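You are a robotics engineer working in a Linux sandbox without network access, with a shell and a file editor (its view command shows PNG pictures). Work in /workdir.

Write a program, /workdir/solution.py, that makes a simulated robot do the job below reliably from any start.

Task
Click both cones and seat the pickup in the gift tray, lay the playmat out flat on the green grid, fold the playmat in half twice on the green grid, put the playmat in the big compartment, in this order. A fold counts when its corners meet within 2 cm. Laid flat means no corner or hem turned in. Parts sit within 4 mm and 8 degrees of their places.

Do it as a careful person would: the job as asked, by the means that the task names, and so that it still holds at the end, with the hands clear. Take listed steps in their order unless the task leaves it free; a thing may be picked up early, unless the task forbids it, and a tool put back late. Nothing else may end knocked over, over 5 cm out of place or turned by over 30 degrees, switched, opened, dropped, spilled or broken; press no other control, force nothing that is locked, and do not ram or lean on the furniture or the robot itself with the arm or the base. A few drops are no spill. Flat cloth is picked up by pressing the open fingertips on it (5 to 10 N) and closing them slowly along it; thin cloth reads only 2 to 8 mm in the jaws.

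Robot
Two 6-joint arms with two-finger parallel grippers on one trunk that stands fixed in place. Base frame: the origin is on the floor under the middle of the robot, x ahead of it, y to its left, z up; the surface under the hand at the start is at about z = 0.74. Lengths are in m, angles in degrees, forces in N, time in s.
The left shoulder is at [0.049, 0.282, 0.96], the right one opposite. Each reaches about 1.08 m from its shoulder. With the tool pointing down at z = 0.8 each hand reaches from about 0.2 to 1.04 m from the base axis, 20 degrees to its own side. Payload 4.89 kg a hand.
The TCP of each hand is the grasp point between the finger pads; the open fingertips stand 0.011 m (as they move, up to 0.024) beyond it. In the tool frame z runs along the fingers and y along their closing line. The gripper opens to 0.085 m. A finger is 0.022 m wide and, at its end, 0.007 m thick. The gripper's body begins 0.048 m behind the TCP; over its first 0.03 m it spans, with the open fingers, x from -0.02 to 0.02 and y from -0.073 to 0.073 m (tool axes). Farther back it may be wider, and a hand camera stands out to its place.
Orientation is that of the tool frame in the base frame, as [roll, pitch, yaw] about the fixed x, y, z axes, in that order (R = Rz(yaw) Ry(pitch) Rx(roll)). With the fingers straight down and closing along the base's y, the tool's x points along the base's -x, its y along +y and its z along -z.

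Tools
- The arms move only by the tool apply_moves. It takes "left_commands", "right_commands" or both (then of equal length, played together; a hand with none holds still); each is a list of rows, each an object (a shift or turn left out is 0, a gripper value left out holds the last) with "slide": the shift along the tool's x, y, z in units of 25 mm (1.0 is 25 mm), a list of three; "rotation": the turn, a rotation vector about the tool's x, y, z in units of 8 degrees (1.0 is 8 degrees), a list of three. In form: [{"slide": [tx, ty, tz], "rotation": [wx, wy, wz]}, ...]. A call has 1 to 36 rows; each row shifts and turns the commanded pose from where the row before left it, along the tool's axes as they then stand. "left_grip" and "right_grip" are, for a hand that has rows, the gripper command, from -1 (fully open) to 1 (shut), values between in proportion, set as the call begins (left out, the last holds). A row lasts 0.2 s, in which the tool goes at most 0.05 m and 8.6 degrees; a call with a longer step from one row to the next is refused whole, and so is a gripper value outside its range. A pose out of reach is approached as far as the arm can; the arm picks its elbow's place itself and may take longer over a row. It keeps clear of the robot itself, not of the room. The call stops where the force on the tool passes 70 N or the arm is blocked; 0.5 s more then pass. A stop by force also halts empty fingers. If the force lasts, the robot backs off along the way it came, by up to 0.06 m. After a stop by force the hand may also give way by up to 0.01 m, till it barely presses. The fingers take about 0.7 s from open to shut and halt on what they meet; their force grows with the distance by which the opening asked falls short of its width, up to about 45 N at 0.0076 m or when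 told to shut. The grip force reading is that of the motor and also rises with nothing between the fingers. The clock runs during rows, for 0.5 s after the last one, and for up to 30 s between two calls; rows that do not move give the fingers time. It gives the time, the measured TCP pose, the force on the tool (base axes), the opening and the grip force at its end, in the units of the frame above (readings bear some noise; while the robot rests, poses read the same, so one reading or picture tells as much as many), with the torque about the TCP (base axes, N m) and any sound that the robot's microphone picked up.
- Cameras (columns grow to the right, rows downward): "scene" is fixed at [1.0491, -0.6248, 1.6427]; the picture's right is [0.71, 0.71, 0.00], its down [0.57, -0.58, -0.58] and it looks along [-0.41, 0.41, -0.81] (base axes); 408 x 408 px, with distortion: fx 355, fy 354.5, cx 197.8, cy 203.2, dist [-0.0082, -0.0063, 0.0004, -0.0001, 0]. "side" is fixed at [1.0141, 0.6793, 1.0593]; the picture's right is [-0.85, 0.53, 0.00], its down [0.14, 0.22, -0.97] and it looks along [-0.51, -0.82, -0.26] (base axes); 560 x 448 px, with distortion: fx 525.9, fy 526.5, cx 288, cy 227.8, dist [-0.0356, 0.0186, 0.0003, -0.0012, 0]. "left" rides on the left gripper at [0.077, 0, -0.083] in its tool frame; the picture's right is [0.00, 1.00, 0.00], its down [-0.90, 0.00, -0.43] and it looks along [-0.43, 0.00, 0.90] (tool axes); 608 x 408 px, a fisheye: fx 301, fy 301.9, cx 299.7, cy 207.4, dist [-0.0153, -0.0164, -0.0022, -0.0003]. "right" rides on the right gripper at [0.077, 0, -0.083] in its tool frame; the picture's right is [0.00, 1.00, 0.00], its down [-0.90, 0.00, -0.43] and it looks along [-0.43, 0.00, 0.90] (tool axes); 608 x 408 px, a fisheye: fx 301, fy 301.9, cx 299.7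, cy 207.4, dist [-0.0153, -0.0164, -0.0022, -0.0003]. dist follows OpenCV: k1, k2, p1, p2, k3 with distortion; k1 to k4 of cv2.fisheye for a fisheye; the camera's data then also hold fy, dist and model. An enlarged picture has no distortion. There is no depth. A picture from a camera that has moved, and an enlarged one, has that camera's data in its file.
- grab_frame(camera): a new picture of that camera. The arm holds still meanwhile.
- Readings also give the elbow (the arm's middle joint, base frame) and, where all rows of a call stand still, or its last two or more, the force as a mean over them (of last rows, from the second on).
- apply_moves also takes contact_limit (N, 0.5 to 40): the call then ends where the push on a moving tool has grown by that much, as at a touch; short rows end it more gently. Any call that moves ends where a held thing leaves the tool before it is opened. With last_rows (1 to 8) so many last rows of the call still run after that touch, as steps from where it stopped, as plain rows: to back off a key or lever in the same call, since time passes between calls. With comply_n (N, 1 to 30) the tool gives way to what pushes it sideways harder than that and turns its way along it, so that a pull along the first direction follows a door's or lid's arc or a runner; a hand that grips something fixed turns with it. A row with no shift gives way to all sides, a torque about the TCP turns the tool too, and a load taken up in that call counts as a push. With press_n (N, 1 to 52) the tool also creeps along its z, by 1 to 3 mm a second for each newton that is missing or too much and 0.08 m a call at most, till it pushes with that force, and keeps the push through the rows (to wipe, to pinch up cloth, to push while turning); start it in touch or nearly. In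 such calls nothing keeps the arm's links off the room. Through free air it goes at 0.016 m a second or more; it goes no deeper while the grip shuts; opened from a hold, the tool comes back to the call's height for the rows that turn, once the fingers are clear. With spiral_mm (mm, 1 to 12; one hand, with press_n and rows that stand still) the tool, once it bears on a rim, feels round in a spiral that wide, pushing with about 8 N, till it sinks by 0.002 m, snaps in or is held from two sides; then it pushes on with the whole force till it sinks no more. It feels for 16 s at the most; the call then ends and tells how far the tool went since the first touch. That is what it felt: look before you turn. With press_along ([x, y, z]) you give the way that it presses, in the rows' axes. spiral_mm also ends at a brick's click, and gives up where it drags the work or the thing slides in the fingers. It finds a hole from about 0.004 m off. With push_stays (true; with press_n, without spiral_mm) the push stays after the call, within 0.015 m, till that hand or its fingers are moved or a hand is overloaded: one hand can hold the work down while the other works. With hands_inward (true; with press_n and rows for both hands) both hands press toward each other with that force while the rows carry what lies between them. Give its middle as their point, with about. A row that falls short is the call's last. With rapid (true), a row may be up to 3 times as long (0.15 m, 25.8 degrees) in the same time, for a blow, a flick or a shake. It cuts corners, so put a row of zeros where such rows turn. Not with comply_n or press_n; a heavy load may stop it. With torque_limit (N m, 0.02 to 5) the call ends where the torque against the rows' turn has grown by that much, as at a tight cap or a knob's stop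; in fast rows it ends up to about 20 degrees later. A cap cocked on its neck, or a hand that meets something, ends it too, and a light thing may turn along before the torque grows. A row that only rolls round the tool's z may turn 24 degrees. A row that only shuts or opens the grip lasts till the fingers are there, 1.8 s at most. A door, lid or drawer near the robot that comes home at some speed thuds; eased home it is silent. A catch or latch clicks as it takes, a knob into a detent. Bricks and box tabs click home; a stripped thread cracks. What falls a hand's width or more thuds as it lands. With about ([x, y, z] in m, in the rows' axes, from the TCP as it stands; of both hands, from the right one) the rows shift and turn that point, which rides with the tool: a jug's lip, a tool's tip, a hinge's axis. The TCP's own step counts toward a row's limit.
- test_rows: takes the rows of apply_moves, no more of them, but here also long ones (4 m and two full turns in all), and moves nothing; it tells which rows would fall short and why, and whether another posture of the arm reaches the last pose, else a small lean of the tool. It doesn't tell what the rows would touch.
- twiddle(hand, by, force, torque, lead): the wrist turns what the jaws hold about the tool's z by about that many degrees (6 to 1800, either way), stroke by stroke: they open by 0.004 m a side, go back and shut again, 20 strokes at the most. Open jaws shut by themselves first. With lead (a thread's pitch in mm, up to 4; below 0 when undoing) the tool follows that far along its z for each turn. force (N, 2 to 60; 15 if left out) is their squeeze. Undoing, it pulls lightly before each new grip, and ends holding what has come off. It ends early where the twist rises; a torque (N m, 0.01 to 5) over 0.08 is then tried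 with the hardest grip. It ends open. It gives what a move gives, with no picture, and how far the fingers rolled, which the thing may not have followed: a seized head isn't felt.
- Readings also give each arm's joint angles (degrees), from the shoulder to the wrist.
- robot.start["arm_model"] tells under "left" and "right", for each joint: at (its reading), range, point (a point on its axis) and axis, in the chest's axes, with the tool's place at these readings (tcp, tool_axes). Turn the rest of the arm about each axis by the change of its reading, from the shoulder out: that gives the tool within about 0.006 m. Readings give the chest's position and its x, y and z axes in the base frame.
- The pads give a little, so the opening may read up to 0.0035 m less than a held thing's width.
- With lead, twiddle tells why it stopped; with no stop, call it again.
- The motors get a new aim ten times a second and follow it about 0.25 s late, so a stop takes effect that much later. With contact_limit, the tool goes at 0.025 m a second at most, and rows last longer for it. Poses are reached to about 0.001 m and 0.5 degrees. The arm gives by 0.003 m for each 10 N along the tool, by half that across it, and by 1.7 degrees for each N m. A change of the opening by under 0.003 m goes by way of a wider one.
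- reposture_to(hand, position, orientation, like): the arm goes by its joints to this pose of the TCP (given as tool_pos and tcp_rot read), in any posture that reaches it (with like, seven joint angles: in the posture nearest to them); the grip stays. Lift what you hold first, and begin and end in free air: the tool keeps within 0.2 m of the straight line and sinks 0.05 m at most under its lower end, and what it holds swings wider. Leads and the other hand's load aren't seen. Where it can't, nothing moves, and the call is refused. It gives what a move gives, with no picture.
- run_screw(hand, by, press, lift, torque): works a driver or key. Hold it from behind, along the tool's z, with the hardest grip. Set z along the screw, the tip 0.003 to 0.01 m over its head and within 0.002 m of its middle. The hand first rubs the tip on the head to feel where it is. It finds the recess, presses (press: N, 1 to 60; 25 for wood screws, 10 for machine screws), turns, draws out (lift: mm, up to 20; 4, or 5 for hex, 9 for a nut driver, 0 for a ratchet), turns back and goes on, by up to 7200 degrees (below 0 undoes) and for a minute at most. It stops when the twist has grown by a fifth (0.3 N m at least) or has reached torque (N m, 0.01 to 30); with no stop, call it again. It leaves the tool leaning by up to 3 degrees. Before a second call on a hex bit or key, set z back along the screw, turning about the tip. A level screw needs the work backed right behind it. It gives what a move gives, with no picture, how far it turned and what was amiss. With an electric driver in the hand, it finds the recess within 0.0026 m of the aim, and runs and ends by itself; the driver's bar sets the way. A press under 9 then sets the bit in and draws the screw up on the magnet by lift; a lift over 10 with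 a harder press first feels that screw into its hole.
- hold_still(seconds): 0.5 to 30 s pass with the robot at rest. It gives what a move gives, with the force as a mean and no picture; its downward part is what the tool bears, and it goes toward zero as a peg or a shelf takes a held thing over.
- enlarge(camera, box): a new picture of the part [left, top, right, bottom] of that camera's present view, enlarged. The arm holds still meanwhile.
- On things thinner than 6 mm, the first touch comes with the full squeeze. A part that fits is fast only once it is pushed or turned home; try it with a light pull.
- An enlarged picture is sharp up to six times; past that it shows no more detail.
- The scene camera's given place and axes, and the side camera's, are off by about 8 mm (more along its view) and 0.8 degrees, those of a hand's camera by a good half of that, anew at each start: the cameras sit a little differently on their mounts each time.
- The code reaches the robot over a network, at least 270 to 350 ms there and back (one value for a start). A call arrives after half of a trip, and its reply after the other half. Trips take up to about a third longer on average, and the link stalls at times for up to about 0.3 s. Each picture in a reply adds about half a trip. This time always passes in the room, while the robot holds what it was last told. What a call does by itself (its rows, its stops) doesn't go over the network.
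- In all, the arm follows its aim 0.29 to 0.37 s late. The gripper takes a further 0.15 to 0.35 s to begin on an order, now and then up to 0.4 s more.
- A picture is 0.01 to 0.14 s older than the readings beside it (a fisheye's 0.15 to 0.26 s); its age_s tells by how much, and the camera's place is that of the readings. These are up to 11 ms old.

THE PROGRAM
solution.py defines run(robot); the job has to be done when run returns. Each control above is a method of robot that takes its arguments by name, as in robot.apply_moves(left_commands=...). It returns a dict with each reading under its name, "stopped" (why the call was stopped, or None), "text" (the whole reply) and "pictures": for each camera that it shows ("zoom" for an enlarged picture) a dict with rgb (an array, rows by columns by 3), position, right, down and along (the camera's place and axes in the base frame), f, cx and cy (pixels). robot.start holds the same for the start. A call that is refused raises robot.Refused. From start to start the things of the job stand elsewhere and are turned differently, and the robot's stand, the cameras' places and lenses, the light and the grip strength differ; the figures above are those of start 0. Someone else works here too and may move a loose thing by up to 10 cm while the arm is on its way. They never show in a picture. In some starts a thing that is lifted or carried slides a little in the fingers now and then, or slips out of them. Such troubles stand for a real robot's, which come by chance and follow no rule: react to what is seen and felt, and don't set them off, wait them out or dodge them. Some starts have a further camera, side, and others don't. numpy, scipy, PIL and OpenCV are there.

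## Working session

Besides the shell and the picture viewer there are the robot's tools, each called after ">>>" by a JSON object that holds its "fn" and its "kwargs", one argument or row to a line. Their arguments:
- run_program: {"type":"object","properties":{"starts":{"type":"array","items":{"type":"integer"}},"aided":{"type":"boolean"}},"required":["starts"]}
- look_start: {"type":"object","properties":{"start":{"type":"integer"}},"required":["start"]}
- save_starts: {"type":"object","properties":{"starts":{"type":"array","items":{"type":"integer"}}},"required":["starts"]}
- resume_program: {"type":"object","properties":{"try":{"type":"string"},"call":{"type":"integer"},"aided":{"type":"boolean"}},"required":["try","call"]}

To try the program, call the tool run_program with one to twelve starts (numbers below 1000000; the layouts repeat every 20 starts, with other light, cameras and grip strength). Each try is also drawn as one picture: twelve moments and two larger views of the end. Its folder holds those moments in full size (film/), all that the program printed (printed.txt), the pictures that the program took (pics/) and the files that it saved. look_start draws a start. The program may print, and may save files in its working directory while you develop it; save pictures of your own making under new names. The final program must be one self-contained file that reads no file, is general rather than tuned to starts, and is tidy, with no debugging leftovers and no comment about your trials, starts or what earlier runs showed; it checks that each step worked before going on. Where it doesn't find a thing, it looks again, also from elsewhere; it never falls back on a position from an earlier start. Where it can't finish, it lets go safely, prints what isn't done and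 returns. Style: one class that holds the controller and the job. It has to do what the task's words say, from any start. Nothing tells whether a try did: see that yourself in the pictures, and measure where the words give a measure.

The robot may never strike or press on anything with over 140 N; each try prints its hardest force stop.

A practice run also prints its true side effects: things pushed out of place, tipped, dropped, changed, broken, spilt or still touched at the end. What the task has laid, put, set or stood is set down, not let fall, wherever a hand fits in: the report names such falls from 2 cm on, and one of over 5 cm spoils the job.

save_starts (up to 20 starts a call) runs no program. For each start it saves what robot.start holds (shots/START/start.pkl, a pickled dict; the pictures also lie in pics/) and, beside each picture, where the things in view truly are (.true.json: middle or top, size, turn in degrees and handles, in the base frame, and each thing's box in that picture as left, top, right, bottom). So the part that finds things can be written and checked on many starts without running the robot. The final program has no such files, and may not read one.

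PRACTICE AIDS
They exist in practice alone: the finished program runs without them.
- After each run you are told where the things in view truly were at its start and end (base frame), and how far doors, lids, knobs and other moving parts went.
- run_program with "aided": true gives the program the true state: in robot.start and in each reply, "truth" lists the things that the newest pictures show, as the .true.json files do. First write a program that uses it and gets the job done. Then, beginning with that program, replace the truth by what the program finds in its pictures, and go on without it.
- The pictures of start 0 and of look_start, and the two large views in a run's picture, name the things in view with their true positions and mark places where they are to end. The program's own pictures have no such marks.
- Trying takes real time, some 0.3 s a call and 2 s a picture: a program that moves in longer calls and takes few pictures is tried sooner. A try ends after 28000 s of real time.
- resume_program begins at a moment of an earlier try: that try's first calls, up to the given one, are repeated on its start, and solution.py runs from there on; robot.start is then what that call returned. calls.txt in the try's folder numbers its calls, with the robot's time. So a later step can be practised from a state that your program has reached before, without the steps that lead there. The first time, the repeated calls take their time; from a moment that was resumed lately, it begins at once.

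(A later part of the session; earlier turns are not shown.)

```bash
cd /workdir; cat src/f_mat.py
```

```text
    # ---------------------------------------------------- handling the playmat
    #
    # Two hands share a hem: the direction way points outward from it, and grips gives for each hand its side
    # (1 is to the left of that direction) and its yaw from that direction.

    def pinch(self, goals, layers=1, force=7):
        """Presses the open fingertips on the cloth at these poses (hand -> pose) and shuts them; tells whether all hold it."""
        def over(gap):
            rise = layers * LAYER + gap + tip_length(PINCH) - SHUT_TIP
            return {hand: p + [0, 0, rise + 0.011 * math.sin(math.radians(norm(p[4:]))), 0, 0, 0] for hand, p in goals.items()}

        routes = {hand: self.route(hand, p, TABLE + 0.1) for hand, p in over(0.03).items()}
        if not self.move(routes, grips=dict.fromkeys(goals, PINCH), speed=0.18, settle=2) or not self.follow([over(0.001)], speed=0.06):
            self.log('pinch blocked', self.reading['stopped'])
            return False
        self.rest(goals, 2, press_n=force)
        self.rest(goals, grip=0.004 + 0.003 * layers, press_n=force)
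        self.rest(goals, grip=0)
        self.move({hand: [self.raised(hand, 0.01)] for hand in goals}, speed=0.05)
        for hand in goals: self.say('pinched', hand)
        return self.holds(goals)

    def holds(self, hands):
        return all(0.0012 < self.width(hand) < 0.025 for hand in hands)

    def release(self, hands, opening=PINCH):
        self.rest(hands, grip=opening)
        self.move({hand: [self.raised(hand, 0.07)] for hand in hands}, speed=0.15)

    def carry(self, steps, speed, **options):
        """Takes cloth through these poses; tells whether it got there, still held."""
        return self.follow(steps, speed=speed, **options) and self.holds(steps[0])

    def abreast(self, grips, middle, way, half, splay=0):
        """Poses with the fingertips on the table, on a line across a direction; with a splay the fingers point inward."""
        splay = splay if isinstance(splay, dict) else {1: splay, -1: splay}
        return {hand: leaning(pose(middle + side * half * heading(way + 90), TABLE + SHUT_TIP, way + yaw), way - 90 * side, splay[side])
                for hand, (side, yaw) in grips.items()}

    def lifted(self, poses, height, ways=None, shift=0, lean=0):
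        """Such poses raised, shifted each in its direction with the fingers pointing back by lean, and eased into reach."""
        ways = ways or dict.fromkeys(poses, 0)
        return {hand: self.eased(hand, leaning(p + np.r_[shift * heading(ways[hand]), height, 0, 0, 0], ways[hand] + 180, lean))
                for hand, p in poses.items()}

    def swinging(self, grips, middles, ways, half, height, splay=0):
        """Poses that take hanging cloth from one place and direction to another."""
        count = 2 + int(abs(ways[1] - ways[0]) / 20)
        return [self.lifted(self.abreast(grips, middle, way, half, splay), height)
                for middle, way in zip(np.linspace(*middles, count), np.linspace(*ways, count))]

    def laying(self, ends, way, length, drag, floor=0):
        """Poses along which cloth that hangs by this length lands foot first and is drawn out flat toward the poses ends."""
        return [self.lifted(ends, floor + share * length, dict.fromkeys(ends, way), -run * (length + drag))
                for share, run in ((1.1, 1), (0.97, 0.92), (0.7, 0.55), (0.4, 0.23))]

    def landing(self, ends, flaps, floor, lean):
        """The last poses of a lay: the pinched folds are tipped toward their flaps, so that these come to lie outward."""
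        return [self.lifted(ends, floor + 0.022, flaps, -0.006, 0.75 * lean), self.lifted(ends, floor + 0.006 + lean / 7000, flaps, 0, lean)]

    def lay_off(self, ends, flaps, floor, lean):
        """Lets go of the landed folds and presses them flat."""
        self.rest(ends, grip=0.014 + floor)
        self.follow([self.lifted(ends, floor + 0.04, flaps, 0.0007 * lean, lean), self.lifted(ends, floor + 0.05, flaps)], speed=0.1)
        self.peek('free')
        self.press([self.lifted(ends, floor + 0.028, flaps, 0.002), self.lifted(ends, floor + 0.004, flaps, 0.014)])

    def press(self, steps):
        """Brings the nearly shut fingertips down along these poses, presses the cloth flat and lifts them off."""
        self.follow(steps, speed=0.07, grips=dict.fromkeys(steps[0], 0.006))
        self.rest(steps[0], 2, press_n=5)
        self.move({hand: [self.raised(hand, 0.06)] for hand in steps[0]}, speed=0.12)

    def plan_strokes(self, strokes):
        """Poses in which the shut fingertips begin and end two strokes, each (from, to); None if the hands can't make them."""
        strokes = sorted(strokes, key=lambda stroke: -stroke[0][1])
        for splay, order in itertools.product((0, 10, 20, 30), (strokes, strokes[::-1])):
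            if order[0][0][1] < order[1][0][1] - 0.06:
                continue
            choices = []
            for hand, stroke, other in zip(HANDS, order, order[::-1]):
                inward, easiest = bearing(other[0] - stroke[0]), self.easiest_yaw(hand, stroke[0])
                yaw = easiest + wrap(inward + 90 - easiest, 180)
                choices.append([[self.eased(hand, leaning(pose(xy, TABLE + SHUT_TIP, yaw + turn), inward, splay)) for xy in stroke]
                                for turn in (0, math.copysign(180, easiest - yaw))])
            for left, right in itertools.product(*choices):
                steps = [{'left': a, 'right': b} for a, b in zip(left, right)]
                if self.margin(steps) > 0.008:
                    return steps
        return None

    def rub(self, strokes, force, layers=1):
        """Presses the shut fingertips of both hands on the cloth and draws them along; a stroke of no length holds it down."""
        steps = self.plan_strokes(strokes)
        self.log('rub', np.round(strokes, 3).tolist(), steps and {hand: p[3:].round() for hand, p in steps[0].items()})
        if steps is None:
            return False
        over = [{hand: p + [0, 0, layers * LAYER + gap + 0.011 * math.sin(math.radians(norm(p[4:]))), 0, 0, 0] for hand, p in steps[0].items()}
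                for gap in (0.03, 0.002)]
        routes = {hand: self.route(hand, p, TABLE + 0.1) for hand, p in over[0].items()}
        down = self.move(routes, grips=dict.fromkeys(HANDS, 0.003), settle=2) and self.follow(over[1:], speed=0.07)
        if down:
            self.rest(HANDS, 2, press_n=force)
            self.move({hand: [self.aim[hand] + steps[1][hand] - steps[0][hand]] for hand in HANDS}, speed=0.04, press_n=force, settle=1)
            for hand in HANDS: self.say('rubbed', hand)
        self.move({hand: [self.raised(hand, 0.06)] for hand in HANDS}, speed=0.12)
        return down

    def grip_choices(self, stops, half):
        """The ways for two hands to share a hem, their jaws closing across it, that the wrists can take through stops."""
        for side, left, right in itertools.product((1, -1), *[range(-450, 451, 180)] * 2):
            grips = {'left': (side, left), 'right': (-side, right)}
            if all(self.can_turn(hand, pose(middle + s * half * heading(way + 90), 0, way + turn))
                   for middle, way in stops for hand, (s, turn) in grips.items()):
                yield grips

    def give_up(self, way):
        """After a hold has failed: lays down what still hangs from a hand, drawn out over the grid."""
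        self.log('GIVE UP', self.reading['stopped'], [self.width(hand) for hand in HANDS])
        holding = [hand for hand in HANDS if self.holds([hand])]
        height = max([self.aim[hand][2] - TABLE - SHUT_TIP for hand in holding], default=0)
        if height > 0.03:
            for hand in set(HANDS) - set(holding):
                self.go(hand, *self.route(hand, self.parking(hand)), grip=PINCH)
            middle = np.mean([self.aim[hand][:2] for hand in holding], 0)
            shift = self.grid[:2] + (-0.02, -0.03) + min(height / 2, 0.15) * heading(way) - middle
            ends = {hand: pose(self.aim[hand][:2] + shift, TABLE + SHUT_TIP, self.aim[hand][3]) for hand in holding}
            self.follow(self.laying(ends, way, height / 1.1, 0) + [self.lifted(ends, 0.012)], speed=0.15)
        self.release(HANDS)
        return False

    # ------------------------------------------------ laying the playmat flat

    def spot_heap(self, pics):
        """Middle and turn of the heaped mat, and whether all of it was in view; None if it doesn't show."""
        step = 0.003
        points = lattice(np.array([0.75, 0, 0]), (0.9, 1.6), step)
        spots = at_height(points, TABLE + 0.022)
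        sightings = []
        for pic in pics:
            green = colour(pic, 'lime') & (pic['hsv'][..., 1] > 0.25) & ~pic['hidden']
            for patch in patches(cleaned(sample(pic, green, spots) > 0.5, 1), 16, 400)[:1]:
                middle, _, yaw = cv2.minAreaRect(points[patch].astype(np.float32))
                whole = not (sample(pic, ~pic['hidden'], spots) < 1)[grown(patch, 2)].any()
                sightings.append((patch.sum(), np.array([*middle, wrap(yaw, 90)]), whole))
        return max(sightings, key=lambda sighting: sighting[0])[1:] if sightings else None

    def find_heap(self, hand):
        """Looks for the heaped mat and then at it from straight above; gives its middle and turn."""
        seen = self.search(self.spot_heap)
        for height in (0.24, 0.3, 0.34):
            require(seen, 'the playmat was not found')
            self.travel({hand: self.within_reach(hand, pose(seen[0][:2] - [0.02, 0], TABLE + height))}, settle=1, grips={hand: OPEN})
            self.log('heap', seen)
            seen = self.spot_heap([self.look(hand)]) or self.search(self.spot_heap)
            if seen and seen[1]:
                break
        require(seen, 'the playmat was not found')
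        self.log('heap', seen)
        return seen[0]

    def fetch_mat(self):
        """Takes the heaped mat by a fold on the side that faces the grid, and draws it onto the grid."""
        hand = 'left'
        heap = self.find_heap(hand) - [0, 0, 3]
        at = heap[:2] + turned((0, -0.066), heap[2])
        self.travel({hand: self.eased(hand, pose(at, TABLE + 0.09, heap[2] + 90))}, TABLE + 0.09, grips={hand: 0.05}, settle=1)
        self.go(hand, self.eased(hand, pose(at, TABLE + 0.045, heap[2] + 90)), speed=0.1)
        self.rest([hand], grip=0.001)
        self.say('heap', hand)
        if self.holds([hand]):
            self.tow(hand, heap[2] - 90)
        else:
            self.release([hand])

    def tow(self, hand, way):
        """Draws the mat that one hand holds over the grid toward the robot, so that its far end trails out open."""
        x, y = self.grid[:2]
        y -= 0.04
        at, yaw = self.aim[hand][:2], self.aim[hand][3]
        turn = wrap(180 - way)
        stops = [(at, 0.08, 0), (at + 0.08 * heading(way), 0.17, 0), ((x + 0.14, y + 0.07), 0.18, 0.3), ((x + 0.04, y + 0.01), 0.18, 0.65),
                 ((x - 0.07, y), 0.15, 0.95), ((x - 0.16, y), 0.07, 1), ((x - 0.175, y), 0.02, 1)]
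        self.go(hand, *[self.eased(hand, pose(xy, TABLE + SHUT_TIP + height, yaw + share * turn)) for xy, height, share in stops], speed=0.15)
        self.say('towed', hand)
        self.release([hand], 0.06)

    def bed(self, way):
        """Where the middle of the open mat is to lie when its length runs in this direction."""
        return self.grid[:2] + ((-0.005, -0.035) if abs(wrap(way, 180)) < 45 else (-0.035, -0.04))

    def unrolling(self, grips, way, half, length):
        """Poses that lay the hanging mat out in this direction, with the held hem landing flat ahead of the fingers."""
        last = self.bed(way + 90 * (length < MAT.mean())) + (length / 2 - V['depth'] - V['pull']) * heading(way)
        ends, ahead = self.abreast(grips, last, way, half, 14 * (half < 0.085)), dict.fromkeys(HANDS, way)
        steps = self.laying(ends, way, length - V['depth'] - 0.01, 0.03)
        return steps + [self.lifted(ends, height, ahead, 0, lean) for height, lean in ((0.032, -25), (0.008, -25), (0.004, 0))]

    def plan_spread(self, chart):
        """The best way to take the mat near two corners of one hem and lay it out; None if there is none."""
        choices = []
        for flaw, pair in self.mat_hems(chart):
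            way = bearing(pair[1]['tip'] - pair[-1]['tip']) - 90
            outs, points = {}, {}
            for side, corner in pair.items():
                outs[side] = way + np.clip(wrap(corner['ways'][side > 0] + 90 * side - way), -35, 35)
                slant = np.clip(side * wrap(corner['ways'][side < 0] - outs[side] - 180), -10, 25)
                inset = V['inset'] + V['depth'] * math.tan(math.radians(slant))
                points[side] = corner['tip'] - V['depth'] * heading(outs[side]) - side * inset * heading(outs[side] + 90)
            choices += [(flaw + abs(turn) / 400 + 0.4 * (abs(wrap(way + turn, 180)) > 45), pair, points, outs, way, way + turn)
                        for turn in wrap(np.array([0, 90, -90, 180]) - way) if abs(turn) < 125]
        for flaw, pair, points, outs, way, final in sorted(choices, key=lambda choice: choice[0])[:16]:
            middle, half = (points[1] + points[-1]) / 2, min(norm(points[1] - points[-1]) / 2, 0.11)
            start, splay = self.bed(final) - (MAT[0] / 2 + 0.03) * heading(final), 12 * (half < 0.1)
            plans = []
            for grips in self.grip_choices([(middle, way), (start, final), (start + MAT[0] * heading(final), final)], 0.12):
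                goals = {hand: leaning(pose(points[side], TABLE + SHUT_TIP, outs[side] + yaw), outs[side] - 90 * side, splay)
                         for hand, (side, yaw) in grips.items()}
                if min(self.margin([{hand: p}]) for hand, p in goals.items()) < 0:
                    continue
                leant = leaning(goals['left'], bearing(goals['right'][:2] - goals['left'][:2]), 30) + [0, 0, 0.014, 0, 0, 0]
                together = self.clearance(goals) > 0.005
                lift = [self.lifted(self.abreast(grips, middle - back * heading(way), way, max(half, 0.06), splay), height) for back, height in ((0.01, 0.08), (0.06, 0.24))]
                lift += self.swinging(grips, (middle - 0.1 * heading(way), start), (way, final), max(half, 0.06), HANG, splay)[1:]
                margin = self.margin(lift + self.unrolling(grips, final, 0.12, MAT[0]) + ([] if together else [{'left': leant, 'right': goals['right']}]))
                if margin > 0:
                    plans.append(((not together, -round(min(margin, 0.011), 3), sum(abs(p[3]) for p in goals.values())),
                                  {'pair': pair, 'goals': goals, 'leant': None if together else leant, 'grips': grips, 'lift': lift, 'start': start, 'way': final}))
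            if plans:
                self.log('spread plan', round(flaw, 2), round(way), round(final), min(plans, key=lambda plan: plan[0])[0], {side: p.round(3) for side, p in points.items()})
< truncated lines 232-258 >
... tips = np.array([behind[1], ahead[-1], ahead[1], behind[-1]])
        ideal = rectangle(np.zeros(3), MAT + 0.004)
        middle = tips.mean(0)
        ideal = middle + turned(ideal, math.degrees(math.atan2(cross(ideal, tips - middle).sum(), (ideal * (tips - middle)).sum())))
        errors = norm(ideal - tips)
        self.log('square', (errors * 1000).round())
        if errors.max() < 0.008:
            return False
        first = int(errors[1::2].max() > errors[::2].max())
        strokes = []
        for tip, goal in zip(tips[first::2], ideal[first::2]):
            inward = (middle - tip) / norm(middle - tip)
            strokes.append((tip + 0.028 * inward, goal + 0.025 * inward))
        return self.rub(strokes, V['wipe'])

    def spread(self, plan):
        """Takes the mat near two corners, lets it hang, draws the hem taut and lays the mat out."""
        goals, grips, way = plan['goals'], plan['grips'], plan['way']
        if plan['leant'] is None:
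            held = self.pinch(goals)
        else:
            self.make_way('left', goals['left'])
            held = self.pinch({'left': goals['left']}) and self.go('left', plan['leant'], speed=0.08) and self.pinch({'right': goals['right']})
        if not held or not self.carry(plan['lift'], 0.18, settle=2):
            return self.give_up(way)
        self.follow([self.lifted(self.abreast(grips, plan['start'], way, 0.165), HANG)], contact_limit=2.5)
        half = norm(np.subtract(*[self.fingertips(hand) for hand in HANDS])) / 2 - 0.002
        for hand in HANDS: self.say('stretched %.3f' % half, hand)
        length = MAT[0] if half < MAT.mean() / 2 - V['inset'] else MAT[1]
        steps = self.unrolling(grips, way, half, length)
        if not self.holds(HANDS) or not self.carry(steps[:-2], 0.15, settle=2) or not self.peek('over', 'left') or not self.carry(steps[-2:], 0.06):
            return self.give_up(way)
        self.rest(HANDS, 2, press_n=5)
        self.peek('landed', 'left')
        for opening in (0.025, PINCH + 0.008):
            self.rest(HANDS, grip=opening, press_n=5)
        for hand in HANDS: self.say('opened', hand)
        self.peek('opened', 'left')
        pull = {hand: np.r_[V['pull'] * heading(way) + 0.004 * side * heading(way + 90), 0, 0, 0, 0] for hand, (side, _) in grips.items()}
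        self.move({hand: [self.aim[hand] + pull[hand]] for hand in HANDS}, speed=0.06, press_n=4)
        for hand in HANDS: self.say('pulled', hand)
        self.move({hand: [self.raised(hand, 0.07)] for hand in HANDS}, speed=0.12)
        self.peek('free', 'left')
        return True

    def fingertips(self, hand):
        now = self.measured(hand)
        return now[:3] + attitude(now).apply([0, 0, SHUT_TIP])

    def smooth(self, tip, out):
        """Brushes a corner that stands up outward and presses it down."""
        options = []
        for hand, yaw in itertools.product(HANDS, wrap(out + 90, 180) + np.array([0, -180, 180])):
            ends = {hand: pose(tip, TABLE + SHUT_TIP, yaw)}
            steps = [self.lifted(ends, height, {hand: out}, shift) for shift, height in ((-0.042, 0.04), (-0.042, 0.01), (-0.015, 0.0055), (0.004, 0.003))]
            options.append((self.margin(steps) < 0, norm(steps[-1][hand][4:]), norm(tip - self.base[hand][:2]) + abs(yaw) / 1000, len(options), hand, steps))
        *_, hand, steps = min(options)
        self.travel(steps[0], TABLE + 0.1, grips={hand: 0.006})
        self.press(steps[1:])

    def lay_flat(self):
        """Works on the mat till it lies open on the grid with no corner or hem turned in; gives its chart."""
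        done, spreads = [], 0
        while spreads <= V['rounds']:
            chart = self.scan()
            self.note('scan', chart, self.mat_corners(chart) if chart else ())
            self.mark('scan')
            if chart is None or (outside(self.grid, GRID, chart['points'][chart['cloth']]) < 0).mean() < 0.4:
                self.fetch_mat()
                spreads += 1
                continue
            blunt = self.blunt_corners(chart)
            if blunt is not None:
                if V['iron'] == 'wipe' and not done.count('wipe'):
                    done.append('wipe')
                    self.tauten(chart)
                elif blunt and done.count('smooth') < 2 and len(done) >= 2 * (V['iron'] != 'wipe'):
                    done.append('smooth')
                    for corner in blunt:
                        self.smooth(*corner)
                elif done.count('square') < (2 if V['iron'] == 'wipe' else 4) and self.square(chart):
                    done.append('square')
                else:
                    return chart
                continue
            plan = self.plan_spread(chart)
            require(plan, 'the playmat lies out of reach')
            if norm(plan['pair'][1]['tip'] - plan['pair'][-1]['tip']) < MAT[1] - 0.025 and done.count('open') < 2 and self.open_hem(plan['pair']):
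                done.append('open')
                continue
            done, spreads = [], spreads + 1
            if spreads <= V['rounds']:
                self.spread(plan)
        require(False, 'the playmat could not be laid flat')

    # ------------------------------------------------------ folding the playmat

    def midline(self, chart, way):
        """The ends (side -> point) of the line that halves the cloth across a direction."""
        ahead, behind = self.tips(chart, way), self.tips(chart, way + 180)
        ends = {side: (ahead[side] + behind[-side]) / 2 for side in (1, -1)}
        line = np.linspace(1.15 * ends[-1] - 0.15 * ends[1], 1.15 * ends[1] - 0.15 * ends[-1], 400)
        inside = line[read(chart, 'cloth', line)]
        return {-1: inside[0], 1: inside[-1]}

    def bow(self, chart, way):
        """How far the middle of the hem that faces this direction stands out beyond its corners."""
        tips = self.tips(chart, way)
        line = (tips[1] + tips[-1]) / 2 + np.arange(-0.04, 0.04, 0.0005)[:, None] * heading(way)
        return read(chart, 'cloth', line).sum() * 0.0005 - 0.04

    def plan_fold(self, chart, alongs, length, finals, layers, closed=None):
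        """The best way to take the cloth at both ends of the line that halves its length, and to lay it down doubled; or None.

        alongs lists, best first, the directions of the half that is to end below, and finals the directions in which the crease may
        end with the places of the doubled cloth. If the cloth is double already, closed is the direction of its crease.
        """
        hang = (length - PINCH) / 2
        for (final, centre), way in itertools.product(finals, alongs):
            plans = []
            ends = self.midline(chart, way)
            way += wrap(bearing(ends[1] - ends[-1]) - 90 - way)
            final = way + wrap(final - way)
            if abs(final - way) > 115:
                continue
            loose = 0 if closed is None else -1 if wrap(closed - way) > 0 else 1
            ends = {side: end - side * (V['insetN'] if side == loose else 0.024) * heading(way + 90) for side, end in ends.items()}
            middle, half = (ends[1] + ends[-1]) / 2 - V['bias%d' % layers] * heading(way), norm(ends[1] - ends[-1]) / 2
            crease, ahead = centre + (length / 4 - 0.02) * heading(final), dict.fromkeys(HANDS, final)
            start = crease - (hang + V['drag']) * heading(final)
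            for least in (0, 8, 16):
                splay = {side: max(least, V['splayN'] * (side == loose)) for side in (1, -1)}
                for grips in self.grip_choices([(middle, way), (start, final), (crease, final)], half):
                    goals, last = self.abreast(grips, middle, way, half, splay), self.abreast(grips, crease, final, half + 0.001, splay)
                    lift = [self.lifted(goals, 0.6 * hang)] + self.swinging(grips, (middle, start), (way, final), half + 0.001, hang + 0.03, splay)
                    lay = self.laying(last, final, hang, V['drag']) + self.landing(last, ahead, layers * LAYER, V['lean'] * (layers == 1))
                    margin = self.margin([goals])
                    if margin > 0:
                        margin = min(margin, self.margin(lift + lay))
                    if margin > 0:
                        plans.append(((-round(min(margin, 0.01), 3), least, sum(abs(p[3]) for p in goals.values())),
                                      {'goals': goals, 'lift': lift, 'lay': lay, 'ends': last, 'from': way, 'way': final,
                                       'crease': crease, 'half': half, 'loose': loose}))
            if plans:
                best = min(plans, key=lambda plan: plan[0])
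                self.log('fold plan', round(best[1]['from']), round(best[1]['way']), best[0])
                return best[1]
        return None

    def fold(self, plan, layers):
        """Lifts the cloth by its middle, so that its halves hang together, and lays it down; tells whether that went through."""
        if not (self.pinch(plan['goals'], layers, 7 if layers == 1 else V['force2']) and self.peek('pinched') and self.carry(plan['lift'], 0.15, settle=3)
                and self.peek('hang') and self.carry(plan['lay'], 0.1) and self.peek('laid')):
            return self.give_up(plan['way'])
        if layers == 1:
            self.lay_off(plan['ends'], dict.fromkeys(HANDS, plan['way']), layers * LAYER, V['lean'])
        else:
            self.rest(HANDS, 2, press_n=3)
            self.move({hand: [self.raised(hand, 0.004)] for hand in HANDS}, speed=0.05)
            self.release(HANDS, 0.024)
            self.peek('standing', 'right')
        return True

    def fold_once(self, chart):
        x, y = self.grid[:2]
        along = self.box_of(chart)[0][2]
        alongs = sorted((along, along + 180), key=lambda way: -self.bow(chart, way))
        self.log('bows', np.round(alongs), [round(self.bow(chart, way), 4) for way in alongs])
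        finals = [(way, np.array([x - 0.04, y + shift])) for way in (90, -90, 180, 0) for shift in (-0.03, 0.0, -0.06)]
        plan = self.plan_fold(chart, alongs, MAT[0], finals, 1)
        require(plan, 'the playmat lies out of reach for folding')
        return plan if self.fold(plan, 1) else None

    def fold_again(self, chart, first):
        x, y = self.grid[:2]
        finals = [(way, np.array([x + ahead, y + shift])) for way, ahead in ((180, -0.04), (0, -0.04)) for shift in (-0.03, 0.02, -0.08)]
        plan = self.plan_fold(chart, (first + 90, first - 90), MAT[1], finals, 2, first)
        require(plan, 'the playmat lies out of reach for folding')
        return plan if self.fold(plan, 2) else None

    def stow(self, fold):
        """Takes the folded mat by its last crease, which still stands up, and lays it in the big compartment."""
        hand, length, way, side = 'right', MAT[1] / 2, fold['way'], -fold['loose']
        offset, tilt = side * V['offset'], V['tilt']
        at = fold['crease'] + offset * heading(way + 90)
        hang = (length - 0.02) * math.cos(math.radians(tilt)) + (MAT[0] / 4 + abs(offset)) * math.sin(math.radians(tilt))

        def held(xy, height, way, share, yaw):
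            return {hand: self.eased(hand, leaning(pose(xy, TABLE + SHUT_TIP + height, way + yaw), way - 90 * side, share * tilt))}

        plans = []
        for final, yaw in itertools.product(way + wrap(self.tray[2] - way, 90) + np.array([0, -90, 90]), (90, -90, 270, -270, 450, -450)):
            end, drag = self.compartment()[:2] + (length / 2 - 0.02) * heading(final) + offset * heading(final + 90), final + side * tilt
            goals, ends, ahead = held(at, 0, way, 0, yaw), held(end, 0, final, 0, yaw), {hand: final}
            back = heading(way + side * tilt)
            steps = [held(at - run * hang * back, rise * hang, way + side * tilt * rise, rise, yaw) for run, rise in ((0.05, 0.3), (0.35, 0.75))]
            count = 2 + int(abs(final - way) / 20)
            steps += [held(xy, hang + 0.075, turn + side * tilt, 1, yaw) for xy, turn in
                      zip(np.linspace(at - 0.6 * hang * back, end - 0.9 * hang * heading(drag), count), np.linspace(way, final, count))]
            steps += [held(end - run * hang * heading(drag), TRAY_FLOOR + 0.005 + rise * hang, final + side * tilt * rise, rise, yaw)
                      for rise, run in ((1.05, 1.02), (0.95, 0.95), (0.7, 0.58), (0.4, 0.25))]
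            steps += self.landing(ends, ahead, TRAY_FLOOR + 3 * LAYER, 25)
            if self.margin([goals] + steps) > 0:
                plans.append((abs(wrap(drag - 180)) + abs(goals[hand][3] - self.easiest_yaw(hand, goals[hand])) / 4, len(plans), goals, ends, ahead, steps))
        require(plans, 'the folded playmat lies out of reach')
        *_, goals, ends, ahead, steps = min(plans)
        self.travel(self.lifted(goals, 0.05), grips={hand: 0.04}, settle=1)
        self.follow([self.lifted(goals, 0.008)], speed=0.06, settle=1)
        self.rest([hand], grip=0)
        self.say('regripped', hand)
        self.peek('regripped', hand)
        if not (self.holds([hand]) and self.carry(steps[:3], 0.12, settle=2) and self.peek('carried') and self.carry(steps[3:-6], 0.14, settle=2)
                and self.carry(steps[-6:], 0.1) and self.peek('laid')):
            return False
        self.lay_off(ends, ahead, TRAY_FLOOR + 3 * LAYER, 25)
        return True

    # ------------------------------------------------------------ the gift tray

    def slide_tray(self, by):
        """Clamps a wall of the big compartment and slides the gift tray over the table."""
        hand = 'right'
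        for attempt in range(3):
            walls = [((0, (TRAY[1] - TRAY_WALL) / 2), 0), *[((side * (TRAY[0] - TRAY_WALL) / 2, COMPARTMENT_Y), 90) for side in (1, -1)]]
            local, turn = min(walls, key=lambda wall: abs(wrap(self.tray[2] + wall[1], 180)) + 100 * self.in_tray(wall[0])[1])
            goal = pose(self.in_tray(local), TABLE + 0.018 + SHUT_TIP, wrap(self.tray[2] + turn, 180))
            self.hover(hand, goal, goal[3], TABLE + 0.085, 0.03)
            self.go(hand, goal, contact_limit=4, settle=1)
            if not self.reading['stopped']:
                self.rest([hand], grip=0)
                self.say('wall', hand)
                if self.holds([hand]):
                    before = self.measured(hand)
                    self.go(hand, before + np.r_[by, 0, 0, 0, 0], speed=0.1, settle=2)
                    self.say('slid', hand)
                    self.tray[:2] += self.measured(hand)[:2] - before[:2]
                    self.let_go(hand, 0.025)
                    return
            self.let_go(hand, 0.03)
            self.renew_tray(hand)
        require(False, 'the gift tray could not be slid')

    def clear_grid(self):
        """Slides the gift tray off the grid if it stands in the playmat's way."""
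        overlap = rectangle(self.tray, TRAY)[:, 1].max() - (self.grid[1] - GRID[1] / 2)
        if overlap > 0.015:
            self.slide_tray((0, -overlap - 0.015))
```

```bash
cd /workdir; cat dev/tail.py; echo ------; cat dev/e34.py; echo ------; cat dev/mock.py
```

```text
    # ---- dev only
    def log(self, *a):
        print(round(self.reading['clock'], 1), *a)

    def say(self, tag, h):
        l = self.reading
        extra = [x for x in l['text'].split('\n') if not x.startswith(('left', 'right', 'clock', 'chest'))]
        print(round(l['clock'], 1), tag, h, self.measured(h).round(4).tolist(), 'F', l[h + '_force'], 'w', l[h + '_gripper_width'], 'gf', l[h + '_grip_force'], extra)

    def peek(self, tag, near=None):
        _peeks[0] += 1
        if PEEK and near:
            _peeks[0] -= 1
            c = closeup(self, tag, self.fingertips(near) * [1, 1, 0] + [0, -0.04, TABLE + 0.02], 60 if 'side' in CAMS else 40, 'side' if 'side' in CAMS else 'scene')
            if c is not None: print(round(self.reading['clock'], 1), tag, (c - [0, 0, TABLE]).round(3).tolist())
        elif PEEK and 'side' in CAMS:
            c = snap(self, f'{_peeks[0]:02d}_{tag}', 'side', [110, 90, 430, 410])
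        elif PEEK:
            c = snap(self, f'{_peeks[0]:02d}_{tag}', 'scene', [80, 70, 330, 320])
        else:
            return True
        if c is not None: print('     gaps', gaps(c))
        return True

    def mark(self, name, **extra):
        _marks[name] = _marks.get(name, -1) + 1
        self.extra = extra
        save_state(self, f'{name}{_marks[name]}' if name == 'scan' else name)

    def note(self, tag, chart, corners=(), marks=()):
        _peeks[0] += 1
        c = truth(self, tag)
        if c is not None: print('     gaps', gaps(c))
        if chart is None: return
        im = draw(chart, corners, None, marks)
        if c is not None:
            for k, p in enumerate(c):
                q = (p[:2] - chart['points'][0, 0]) / MAP_STEP
                at = (int(im.shape[1] - 1 - round(q[1])), int(im.shape[0] - 1 - round(q[0])))
                cv2.circle(im, at, 2, (0, 0, 0), -1); cv2.putText(im, 'ABCD'[k], (at[0] + 5, at[1]), 0, 0.4, (0, 0, 0))
        cv2.imwrite(f'x_{_peeks[0]:02d}_{tag}.png', im[50:-50, 50:-50])

_peeks = [0]
_marks = {}
PEEK = True
CAMS = ['side']
import pickle as _pk
np.set_printoptions(suppress=True, linewidth=200)
_dev = GiftSetPacker.develop
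_count = [0]
def _develop(self, hand, raw):
    _count[0] += 1
    _pk.dump({'hand': hand, 'raw': raw, 'reading': {k: v for k, v in self.reading.items() if k != 'pictures'},
              'state': {k: v for k, v in vars(self).items() if k not in ('robot', 'reading', 'first')}}, open(f'p{_count[0]:03d}.pkl', 'wb'))
    self.pic_no = _count[0]
    return _dev(self, hand, raw)
GiftSetPacker.develop = _develop

_truth = {}
class _Spy:
    def __init__(self, robot):
        self._r = robot
        self.start, self.Refused = robot.start, robot.Refused
        self.n = 0
    def __getattr__(self, name):
        f = getattr(self._r, name)
        def call(**kw):
            r = f(**kw)
            self.n += 1
            for t in r.get('truth') or []:
                _truth[t['name']] = t
            return r
        return call

def truth(j, tag=''):
    t = _truth.get('playmat')
    if t:
        print(round(j.reading['clock'], 1), 'call', j.robot.n, 'pic', _count[0], tag, 'TRUE', ((np.array(t['own_corners']) - [0, 0, TABLE]) * 1000).round().astype(int).tolist(), t.get('lies_open'))
        return np.array(t['own_corners'])

def top(j, name, hand='right'):
    x, y = j.grid[:2]
    j.travel({hand: pose((x - 0.08, y), TABLE + 0.33)}, settle=1, grips={hand: OPEN})
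    pic = j.zoom(hand, at_height((x, y), TABLE), 0.25)
    cv2.imwrite(f'x_{name}.png', (pic['rgb'][..., ::-1] * 255).astype(np.uint8))
    return truth(j, name)

def snap(j, name, cam='side', box=None):
    rep = j.robot.grab_frame(camera=cam) if box is None else j.robot.enlarge(camera=cam, box=box)
    cv2.imwrite(f'x_{name}.png', rep['pictures'][cam if box is None else 'zoom']['rgb'][..., ::-1])
    return truth(j, name)

def pinch(j, goals, opening, force=7, steps=None, tag='pinch'):
    hands = list(goals)
    z = TABLE + tip_length(opening)
    j.travel({h: pose(g[:2], z + 0.012, g[2]) for h, g in goals.items()}, grips=dict.fromkeys(hands, opening), settle=1)
    for h in hands:
        j.go(h, j.raised(h, -0.012), speed=0.05)
        j.rest([h], 3, press_n=force)
        j.say(tag + ' pressed', h)
        for w in steps or (0,):
            j.rest([h], 2, grip=w, press_n=force)
        j.say(tag + ' shut', h)

def pinch2(j, goals, opening, force=7, tag='pinch'):
    hands = list(goals)
    z = TABLE + tip_length(opening)
    j.travel({h: pose(g[:2], z + 0.012, g[2]) for h, g in goals.items()}, grips=dict.fromkeys(hands, opening), settle=1)
    j.move({h: [j.raised(h, -0.011)] for h in hands}, speed=0.05, press_n=force, settle=2)
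    for h in hands: j.say(tag + ' pressed', h)
    j.rest(hands, 1, grip=0, press_n=force)
    for h in hands: j.say(tag + ' shut', h)

def top(j, name, hand=None):
    x, y = j.grid[:2]
    pics = j.sweep([(x - 0.05, y + 0.15, y - 0.15, TABLE + 0.33, 0)])
    pts = at_height(lattice(j.grid, (0.56, 0.6), 0.001), TABLE + 0.002)
    ims = [sample(p, p['rgb'], pts) for p in pics]
    cost = [sample(p, p['hidden'], pts) * 5 + (np.abs(project(p, pts) - p['centre']) > p['centre'] - 8).any(-1) * 5 + norm(pts - p['position']) for p in pics]
    im = np.where((cost[0] < cost[1])[..., None], *ims)
    im = (im[::-1, ::-1, ::-1] * 255).astype(np.uint8).copy()
    c = truth(j, name)
    if c is not None:
        for k, p in enumerate(turned(c[:, :2] - j.grid[:2], -j.grid[2])):
            at = (int(round(300 - p[1] * 1000)), int(round(280 - p[0] * 1000)))
            cv2.circle(im, at, 4, (255, 0, 255), 1); cv2.putText(im, 'ABCD'[k], (at[0] + 5, at[1]), 0, 0.4, (255, 0, 255))
    cv2.imwrite(f'x_{name}.png', im)
    return c

def corner_shots(j, corners, tag, z=0.12):
    x, y = j.grid[:2]
    for k, c in enumerate(corners):
        h = 'left' if c[1] > y else 'right'
        j.hover(h, c[:2], 0, TABLE + z)
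        pic = j.zoom(h, at_height(c, TABLE), 0.05)
        cv2.imwrite(f'x_{tag}{k}.png', (pic['rgb'][..., ::-1] * 255).astype(np.uint8))

def pair(centre, way, half, z, yaws):
    return {h: pose(np.asarray(centre) + SIDE[h] * half * heading(way + 90), TABLE + z, yaws[h] + way) for h in HANDS}

def go2(j, *ps, **kw):
    ok = j.move({h: [p[h] for p in ps] for h in HANDS}, **kw)
    if not ok: print('NOT ok', j.reading['stopped'], j.measured('left').round(3), j.measured('right').round(3))

def gaps(c):
    return {a + b: round(float(norm(c['ABCD'.index(a)] - c['ABCD'.index(b)])) * 1000) for a, b in itertools.combinations('ABCD', 2)}

V = dict(lean=40, depth=0.04, inset=0.024, back=0.012, tip=20, pull=0.045, rounds=4, border=0.05, inset1=0.024, inset2=0.023, bias1=0, bias2=0, drag=0.04, offset=0, depth3=0.02)
import os as _os, time as _time
def save_state(j, name):
    _pk.dump({k: v for k, v in vars(j).items() if k not in ('robot', 'reading', 'room')}, open(f'state_{name}.pkl', 'wb'))
    print('STATE', name, 'call', j.robot.n, 'clock', j.reading['clock'], 'wall', round(_time.time() - _t0))
_t0 = _time.time()
import sys as _sys, traceback as _tb
RUN, START = [int(x) for x in _os.path.basename(_os.getcwd()).split('_start')] if '_start' in _os.getcwd() else (0, 0)
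def logged(f):
    def run(robot):
        out, _sys.stdout = _sys.stdout, open('log.txt', 'w', buffering=1)
        try:
            f(_Spy(robot))
        except Exception:
            _tb.print_exc(file=_sys.stdout); print('EXC', _tb.format_exc().splitlines()[-1], file=out)
        print('wall', round(_time.time() - _t0), _time.ctime())
        _sys.stdout = out
    return run
def restored(robot, run, name):
    j = GiftSetPacker.__new__(GiftSetPacker)
    vars(j).update(_pk.load(open(f'/workdir/runs/{run:03d}_start{START}/state_{name}.pkl', 'rb')))
    j.robot, j.reading = robot, robot.start
    return j

def closeup(j, name, point, half=45, cam='side'):
    c = CAM0[cam]
    d = np.asarray(point, float) - c['position']
    u, v = c['cx'] + c['f'] * (d @ c['right']) / (d @ c['along']), c['cy'] + c['f'] * (d @ c['down']) / (d @ c['along'])
    h, w = c['rgb'].shape[:2]
    u, v = np.clip(u, half, w - half), np.clip(v, half, h - half)
    _peeks[0] += 1
    rep = j.robot.enlarge(camera=cam, box=[int(u - half), int(v - half), int(u + half), int(v + half)])
    cv2.imwrite(f'x_{_peeks[0]:02d}_{name}.png', rep['pictures']['zoom']['rgb'][..., ::-1])
    return np.array(_truth['playmat']['own_corners']) if 'playmat' in _truth else None
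CAM0 = {}
def fingertips(j, h):
    p = j.measured(h)
    return p[:3] + attitude(p).apply([0, 0, tip_length(j.width(h))])
------
ORDER = [20, 22, 23, 24, 26, 27, 28, 29, 33, 36, 38, 39]

def finish(j):
    if norm(j.home[:2] - j.tray[:2]) > 0.02:
        j.slide_tray(j.home[:2] - j.tray[:2])
    j.travel({'right': j.within_reach('right', pose(j.in_tray((0, 0.02)) - [0.05, 0], TABLE + 0.26))}, settle=1, grips={'right': OPEN})
    pic = j.zoom('right', at_height(j.in_tray((0, 0.02)), TABLE), 0.19)
    cv2.imwrite('x_99_end.png', (pic['rgb'][..., ::-1] * 255).astype(np.uint8))
    c = truth(j, 'end')
    print('END gaps', gaps(c), 'in tray', turned(c[:, :2] - j.tray[:2], -j.tray[2]).round(3).tolist())

def edge_shots(j, c, tag):
    for k, p in enumerate([(c[0] + c[1]) / 2, c.mean(0), (c[2] + c[3]) / 2]):
        pic = j.zoom('right', at_height(p, TABLE), 0.06)
        cv2.imwrite(f'x_{_peeks[0]:02d}_{tag}{k}.png', (pic['rgb'][..., ::-1] * 255).astype(np.uint8))

@logged
def run(robot):
    global CAMS, PEEK
    CAMS = list(robot.start['pictures'])
    CAM0.update(robot.start['pictures'])
    n = ORDER.index(START)
    V.update(iron=('wipe', 'square')[n % 2], wipe=3, rounds=2, pull=0.04, bias1=0.002, align=(n // 2) % 2)
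    V.update([dict(splayN=16, insetN=0.012, force2=7), dict(splayN=8, insetN=0.012, force2=12), dict(splayN=0, insetN=0.022, force2=18)][n % 3])
    V.update([dict(offset=0.068, tilt=35), dict(offset=0.035, tilt=18), dict(offset=0, tilt=0)][n // 4])
    print('VARIANT', V)
    j = GiftSetPacker(robot)
    try:
        j.pack_parts()
    except RuntimeError as e:
        print('RIGID FAILED', e)
    save_state(j, 'rigid')
    j.home = j.tray.copy()
    j.clear_grid()
    j.note_clutter()
    j.fetch_mat()
    ch = j.lay_flat()
    before = truth(j, 'flat')
    plan = j.fold_once(ch)
    if not plan:
        print('FOLD FAILED'); return
    ch = j.scan(2)
    j.note('fold1', ch); j.mark('fold1', way=plan['way'])
    c = truth(j, 'fold1')
    edge_shots(j, c, 'edge')
    ahead = before[:, :2] @ heading(plan['from'])
    pairs = [sorted(pair, key=lambda k: ahead[k]) for pair in ((0, 1), (2, 3))]
    print('TOP', ['ABCD'[t] for t, b in pairs])
    if V['align'] and max(norm(c[t] - c[b]) for t, b in pairs) < 0.06:
        middle = ch['points'][ch['cloth']].mean(0)
        strokes = []
        for t, b in pairs:
            at = c[t, :2] + 0.017 * (heading(plan['way']) + np.sign((middle - c[t, :2]) @ heading(plan['way'] + 90)) * heading(plan['way'] + 90))
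            strokes.append((at, at + (c[b] - c[t])[:2]))
        j.rub(strokes, 2, 2)
        ch = j.scan(2)
        j.note('aligned', ch); j.mark('aligned', way=plan['way'])
        edge_shots(j, truth(j, 'aligned'), 'edge')
    plan = j.fold_again(ch, plan['way'])
    if not plan:
        print('FOLD 2 FAILED'); return
    ch = j.scan(3)
    j.note('fold2', ch); j.mark('fold2', plan=plan)
    print('STOW', j.stow(plan))
    finish(j)
------
"""Dry run of cloth code: kinematic robot, stored charts."""
import sys, re, time, pickle, os
os.makedirs('/tmp/mock', exist_ok=True)
src = open('/workdir/solution.py').read()
exec(src)
PEEK = False
def stored(run, tag, k):
    m = list(re.finditer(r'pic (\d+) ' + tag, open(f'/workdir/runs/{run}/log.txt').read()))[k]
    n = int(m.group(1)); pics = []
    for i in (n - 1, n):
        d = pickle.load(open(f'/workdir/runs/{run}/p{i:03d}.pkl', 'rb'))
        j = GiftSetPacker.__new__(GiftSetPacker); vars(j).update(d['state']); j.reading = d['reading']
        pics.append(_dev(j, d['hand'], d['raw']))
    if getattr(j, 'clutter', None) is None: j.clutter = np.zeros((661, 701), bool)
    return j, j.chart(pics, TABLE + 0.002)
class Mock:
    Refused = RuntimeError
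    def __init__(self, j):
        self.n = 0; self.r = dict(j.reading)
        self.p = {h: (j.aim[h][:3].copy(), attitude(j.aim[h])) for h in HANDS}
    def apply_moves(self, **kw):
        self.n += 1
        for h in HANDS:
            rows = kw.get(h + '_commands')
            if not rows: continue
            assert len(rows) <= 36
            p, R = self.p[h]
            for row in rows:
                assert norm(np.array(row['slide'])) * 0.025 <= 0.05 and norm(np.array(row['rotation'])) * 8 <= 8.6, row
                p = p + R.apply(np.array(row['slide']) * 0.025); R = R * Rotation.from_rotvec(np.array(row['rotation']) * 8, degrees=True)
            stop = None
            self.p[h] = p, R
            self.r[h + '_tool_pos'] = p.tolist(); self.r[h + '_tcp_rot'] = R.as_euler('xyz', degrees=True).tolist()
            if h + '_grip' in kw: self.r[h + '_gripper_width'] = max((1 - kw[h + '_grip']) / 2 * OPEN, 0.0025)
        self.r.update(clock=self.r['clock'] + 0.2 * len(rows or kw.get('left_commands')) + 0.9, stopped=None, text='')
        return dict(self.r)
def mocked(j):
    j.robot = Mock(j); return j
os.chdir('/tmp/mock')
```

```bash
cd /workdir; sed -n 228,262p src/f_mat.py; echo -----; cat src/e_matview.py
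```

```text
                    plans.append(((not together, -round(min(margin, 0.011), 3), sum(abs(p[3]) for p in goals.values())),
                                  {'pair': pair, 'goals': goals, 'leant': None if together else leant, 'grips': grips, 'lift': lift, 'start': start, 'way': final}))
            if plans:
                self.log('spread plan', round(flaw, 2), round(way), round(final), min(plans, key=lambda plan: plan[0])[0], {side: p.round(3) for side, p in points.items()})
                return min(plans, key=lambda plan: plan[0])[1]
        return None

    def open_hem(self, pair):
        """Draws two corners apart, so that the pleats in the hem between them come out."""
        line = pair[1]['tip'] - pair[-1]['tip']
        along, short = line / norm(line), MAT[1] + 0.008 - norm(line)
        aside = np.clip((self.bed(0) - (pair[1]['tip'] + pair[-1]['tip']) / 2) @ along, -short / 2, short / 2)
        strokes = []
        for side, corner in pair.items():
            at = corner['tip'] + 0.024 * heading(corner['ways'][0] + wrap(corner['ways'][1] - corner['ways'][0]) / 2)
            strokes.append((at, at + (aside + side * short / 2) * along + 0.012 * turned(along, -90)))
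        return self.rub(strokes, 4)

    def tauten(self, chart):
        """Holds the open mat down in its middle and wipes each corner outward."""
        frame, _ = self.box_of(chart)
        tips = [tip for way in frame[2] + np.array([0, 180]) for tip in self.tips(chart, way).values()]
        for tip in sorted(tips, key=lambda tip: (tip[1] < frame[1], -tip[0])):
            out = (tip - frame[:2]) / norm(tip - frame[:2])
            self.rub([(frame[:2], frame[:2]), (tip - 0.032 * out, frame[:2] + (norm(MAT) / 2 + 0.014) * out)], V['wipe'])

    def square(self, chart):
        """Draws the ends of the shorter diagonal to where they belong; tells whether that was needed."""
        frame, _ = self.box_of(chart)
        ahead, behind = self.tips(chart, frame[2]), self.tips(chart, frame[2] + 180)
        tips = np.array([behind[1], ahead[-1], ahead[1], behind[-1]])
        ideal = rectangle(np.zeros(3), MAT + 0.004)
        middle = tips.mean(0)
        ideal = middle + turned(ideal, math.degrees(math.atan2(cross(ideal, tips - middle).sum(), (ideal * (tips - middle)).sum())))
        errors = norm(ideal - tips)
-----
    # ------------------------------------------------------ seeing the playmat

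    def overview(self, pics, level):
        """A map of the grid and its surroundings, each spot from the nearest camera that sees it: points and masks."""
        points = lattice(np.r_[self.grid[:2], 0], GRID + 0.24, MAP_STEP)
        spots = at_height(points, level)
        blind = np.array([sample(pic, ~pic['hidden'], spots) < 1 for pic in pics])
        best = np.argmin(10 * blind + [norm(spots - pic['position']) for pic in pics], 0)
        rgb = np.take_along_axis(np.array([sample(pic, pic['rgb'], spots) for pic in pics]), best[None, ..., None], 0)[0]
        chart = {'points': points, 'rgb': rgb, 'hsv': cv2.cvtColor(cv2.GaussianBlur(rgb, (0, 0), 0.7), cv2.COLOR_RGB2HSV),
                 'seen': ~blind.all(0), 'grid': outside(self.grid, GRID, points) < -0.003}
        chart['bare'] = colour(chart, 'teal') | (~chart['grid'] & (chart['hsv'][..., 1] < 0.12) & (chart['hsv'][..., 2] > 0.62))
        return chart

    def chart(self, pics, level):
        """Such a map with the cloth marked on it; None if it doesn't show."""
        chart = self.overview(pics, level)
        lime = cleaned(colour(chart, 'lime') & chart['seen'], 1)
        new = chart['seen'] & ~chart['bare'] & ~self.clutter
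        road = cleaned(new & colour(chart, 'road') & (chart['hsv'][..., 1] < 0.35) & (chart['hsv'][..., 2] > 0.3), 2)
        cloth = lime | cleaned(chart['grid'] & new, 3) | (road & grown(lime, 55))
        found = [patch for patch in patches(~cleaned(~cloth, 2), 1, 4000) if (patch & lime).sum() > 1500]
        if not found:
            return None
        cloth = ndimage.binary_fill_holes(found[0])
        border = ndimage.distance_transform_edt(~(shrunk(cloth, 3) & ~grown(lime, 3))) * MAP_STEP - 0.003
        return dict(chart, cloth=cloth, lime=lime & cloth, rim=rim_of(chart, cloth), border=border)

    def from_above(self):
        x, y = self.grid[:2]
        return self.sweep([(x - 0.04, y + 0.13, y - 0.13, TABLE + 0.33, 0)])

    def note_clutter(self):
        """Notes what stands on and round the empty grid, so that it is not taken for cloth later."""
        chart = self.overview(self.from_above(), TABLE + LAYER)
        self.clutter = grown(cleaned(chart['seen'] & ~chart['bare'], 6), 4)

    def scan(self, layers=1):
        """Looks at the mat on the grid with both hands."""
        return self.chart(self.from_above(), TABLE + layers * LAYER)

    def mat_corners(self, chart):
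        """The points of the cloth's outline, in the order of the rim.

        Each has its tip, its index on the rim, the rim's directions on and back, and how unlike a true corner it looks.
        """
        rim = chart['rim']
        hull = cv2.convexHull(rim.astype(np.float32))
        ahead, behind = np.roll(rim, -20, 0) - rim, np.roll(rim, 20, 0) - rim
        angles = np.degrees(np.arctan2(cross(ahead, behind), (ahead * behind).sum(1))) % 360
        corners = []
        for k in np.flatnonzero((angles == ndimage.minimum_filter1d(angles, 41, mode='wrap')) & (angles < 150)):
            hems = [rim[(k + sense * np.arange(12, 46)) % len(rim)] for sense in (1, -1)]
            ways = [bearing(hem[-10:].mean(0) - hem[:10].mean(0)) for hem in hems]
            span = (ways[1] - ways[0] + 30) % 360 - 30
            inside = rim[k] + np.array([[r * heading(ways[0] + share * span) for share in np.linspace(0.25, 0.75, 5)]
                                        for r in np.linspace(0.008, 0.04, 9)])
            if span < 155 and cv2.pointPolygonTest(hull, tuple(rim[k]), True) < 0.008:
                flaws = [2 * (1 - read(chart, 'lime', inside).mean()), (0.045 - read(chart, 'border', rim[k])) / 0.04,
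                         (abs(span - 85) - 25) / 40, min((angles[k] - span - 18) / 40, 0.5)]
                corners.append({'tip': rim[k], 'index': k, 'ways': ways, 'flaw': np.maximum(flaws, 0).sum()})
        return corners

    def mat_hems(self, chart):
        """Pairs of corners (side -> corner), each with how unlike a whole, straight hem they and the rim between them look."""
        rim, hems = chart['rim'], []
        for first, second in itertools.permutations(self.mat_corners(chart), 2):
            between = rim[(first['index'] + np.arange((second['index'] - first['index']) % len(rim))) % len(rim)]
            line = second['tip'] - first['tip']
            if 0.11 < norm(line) < MAT[0] + 0.03 and len(between) < 0.55 * len(rim):
                bulge = cross(between - first['tip'], line) / norm(line)
                flaws = [(bulge.max() - 0.015) / 0.03, (-bulge.min() - 0.04) / 0.04, (0.2 - norm(line)) / 0.15,
                         2 * (0.85 - (read(chart, 'border', between) > 0.008).mean()), 0.3 * (norm(line) > MAT.mean())]
                hems.append((first['flaw'] + second['flaw'] + np.maximum(flaws, 0).sum(), {-1: first, 1: second}))
        return hems

    def box_of(self, chart):
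        """Middle and turn (x along the long side), and size, of the least rectangle round the cloth."""
        middle, size, yaw = cv2.minAreaRect(chart['points'][chart['cloth']].astype(np.float32))
        return np.array([*middle, wrap(yaw + 90 * (size[0] < size[1]), 180)]), np.array(sorted(size, reverse=True))

    def tips(self, chart, way):
        """The rim's points that stand out farthest ahead to the left (1) and ahead to the right (-1) of a direction."""
        return {side: chart['rim'][(chart['rim'] @ heading(way + 42 * side)).argmax()] for side in (1, -1)}

    def blunt_corners(self, chart):
        """For a mat that lies open as a whole, its corners that are turned in, as (tip, outward direction); else None."""
        frame, size = self.box_of(chart)
        area = chart['cloth'].sum() * MAP_STEP ** 2 / MAT.prod()
        corners = [(tip, way + 45 * side) for way in frame[2] + np.array([0, 180]) for side, tip in self.tips(chart, way).items()]
        borders = [read(chart, 'border', tip) for tip, _ in corners]
        least = read(chart, 'border', chart['rim']).min()
        self.log('flatness', frame.round(3), size.round(3), round(area, 3), np.round(borders, 3), round(least, 3), round(outside(self.grid, GRID, chart['rim']).max(), 3))
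        if np.abs(size - MAT).max() > 0.045 or area < 0.85 or min(borders) < 0.03:
            return None
        return [corner for corner, border in zip(corners, borders) if border < V['border']]
```

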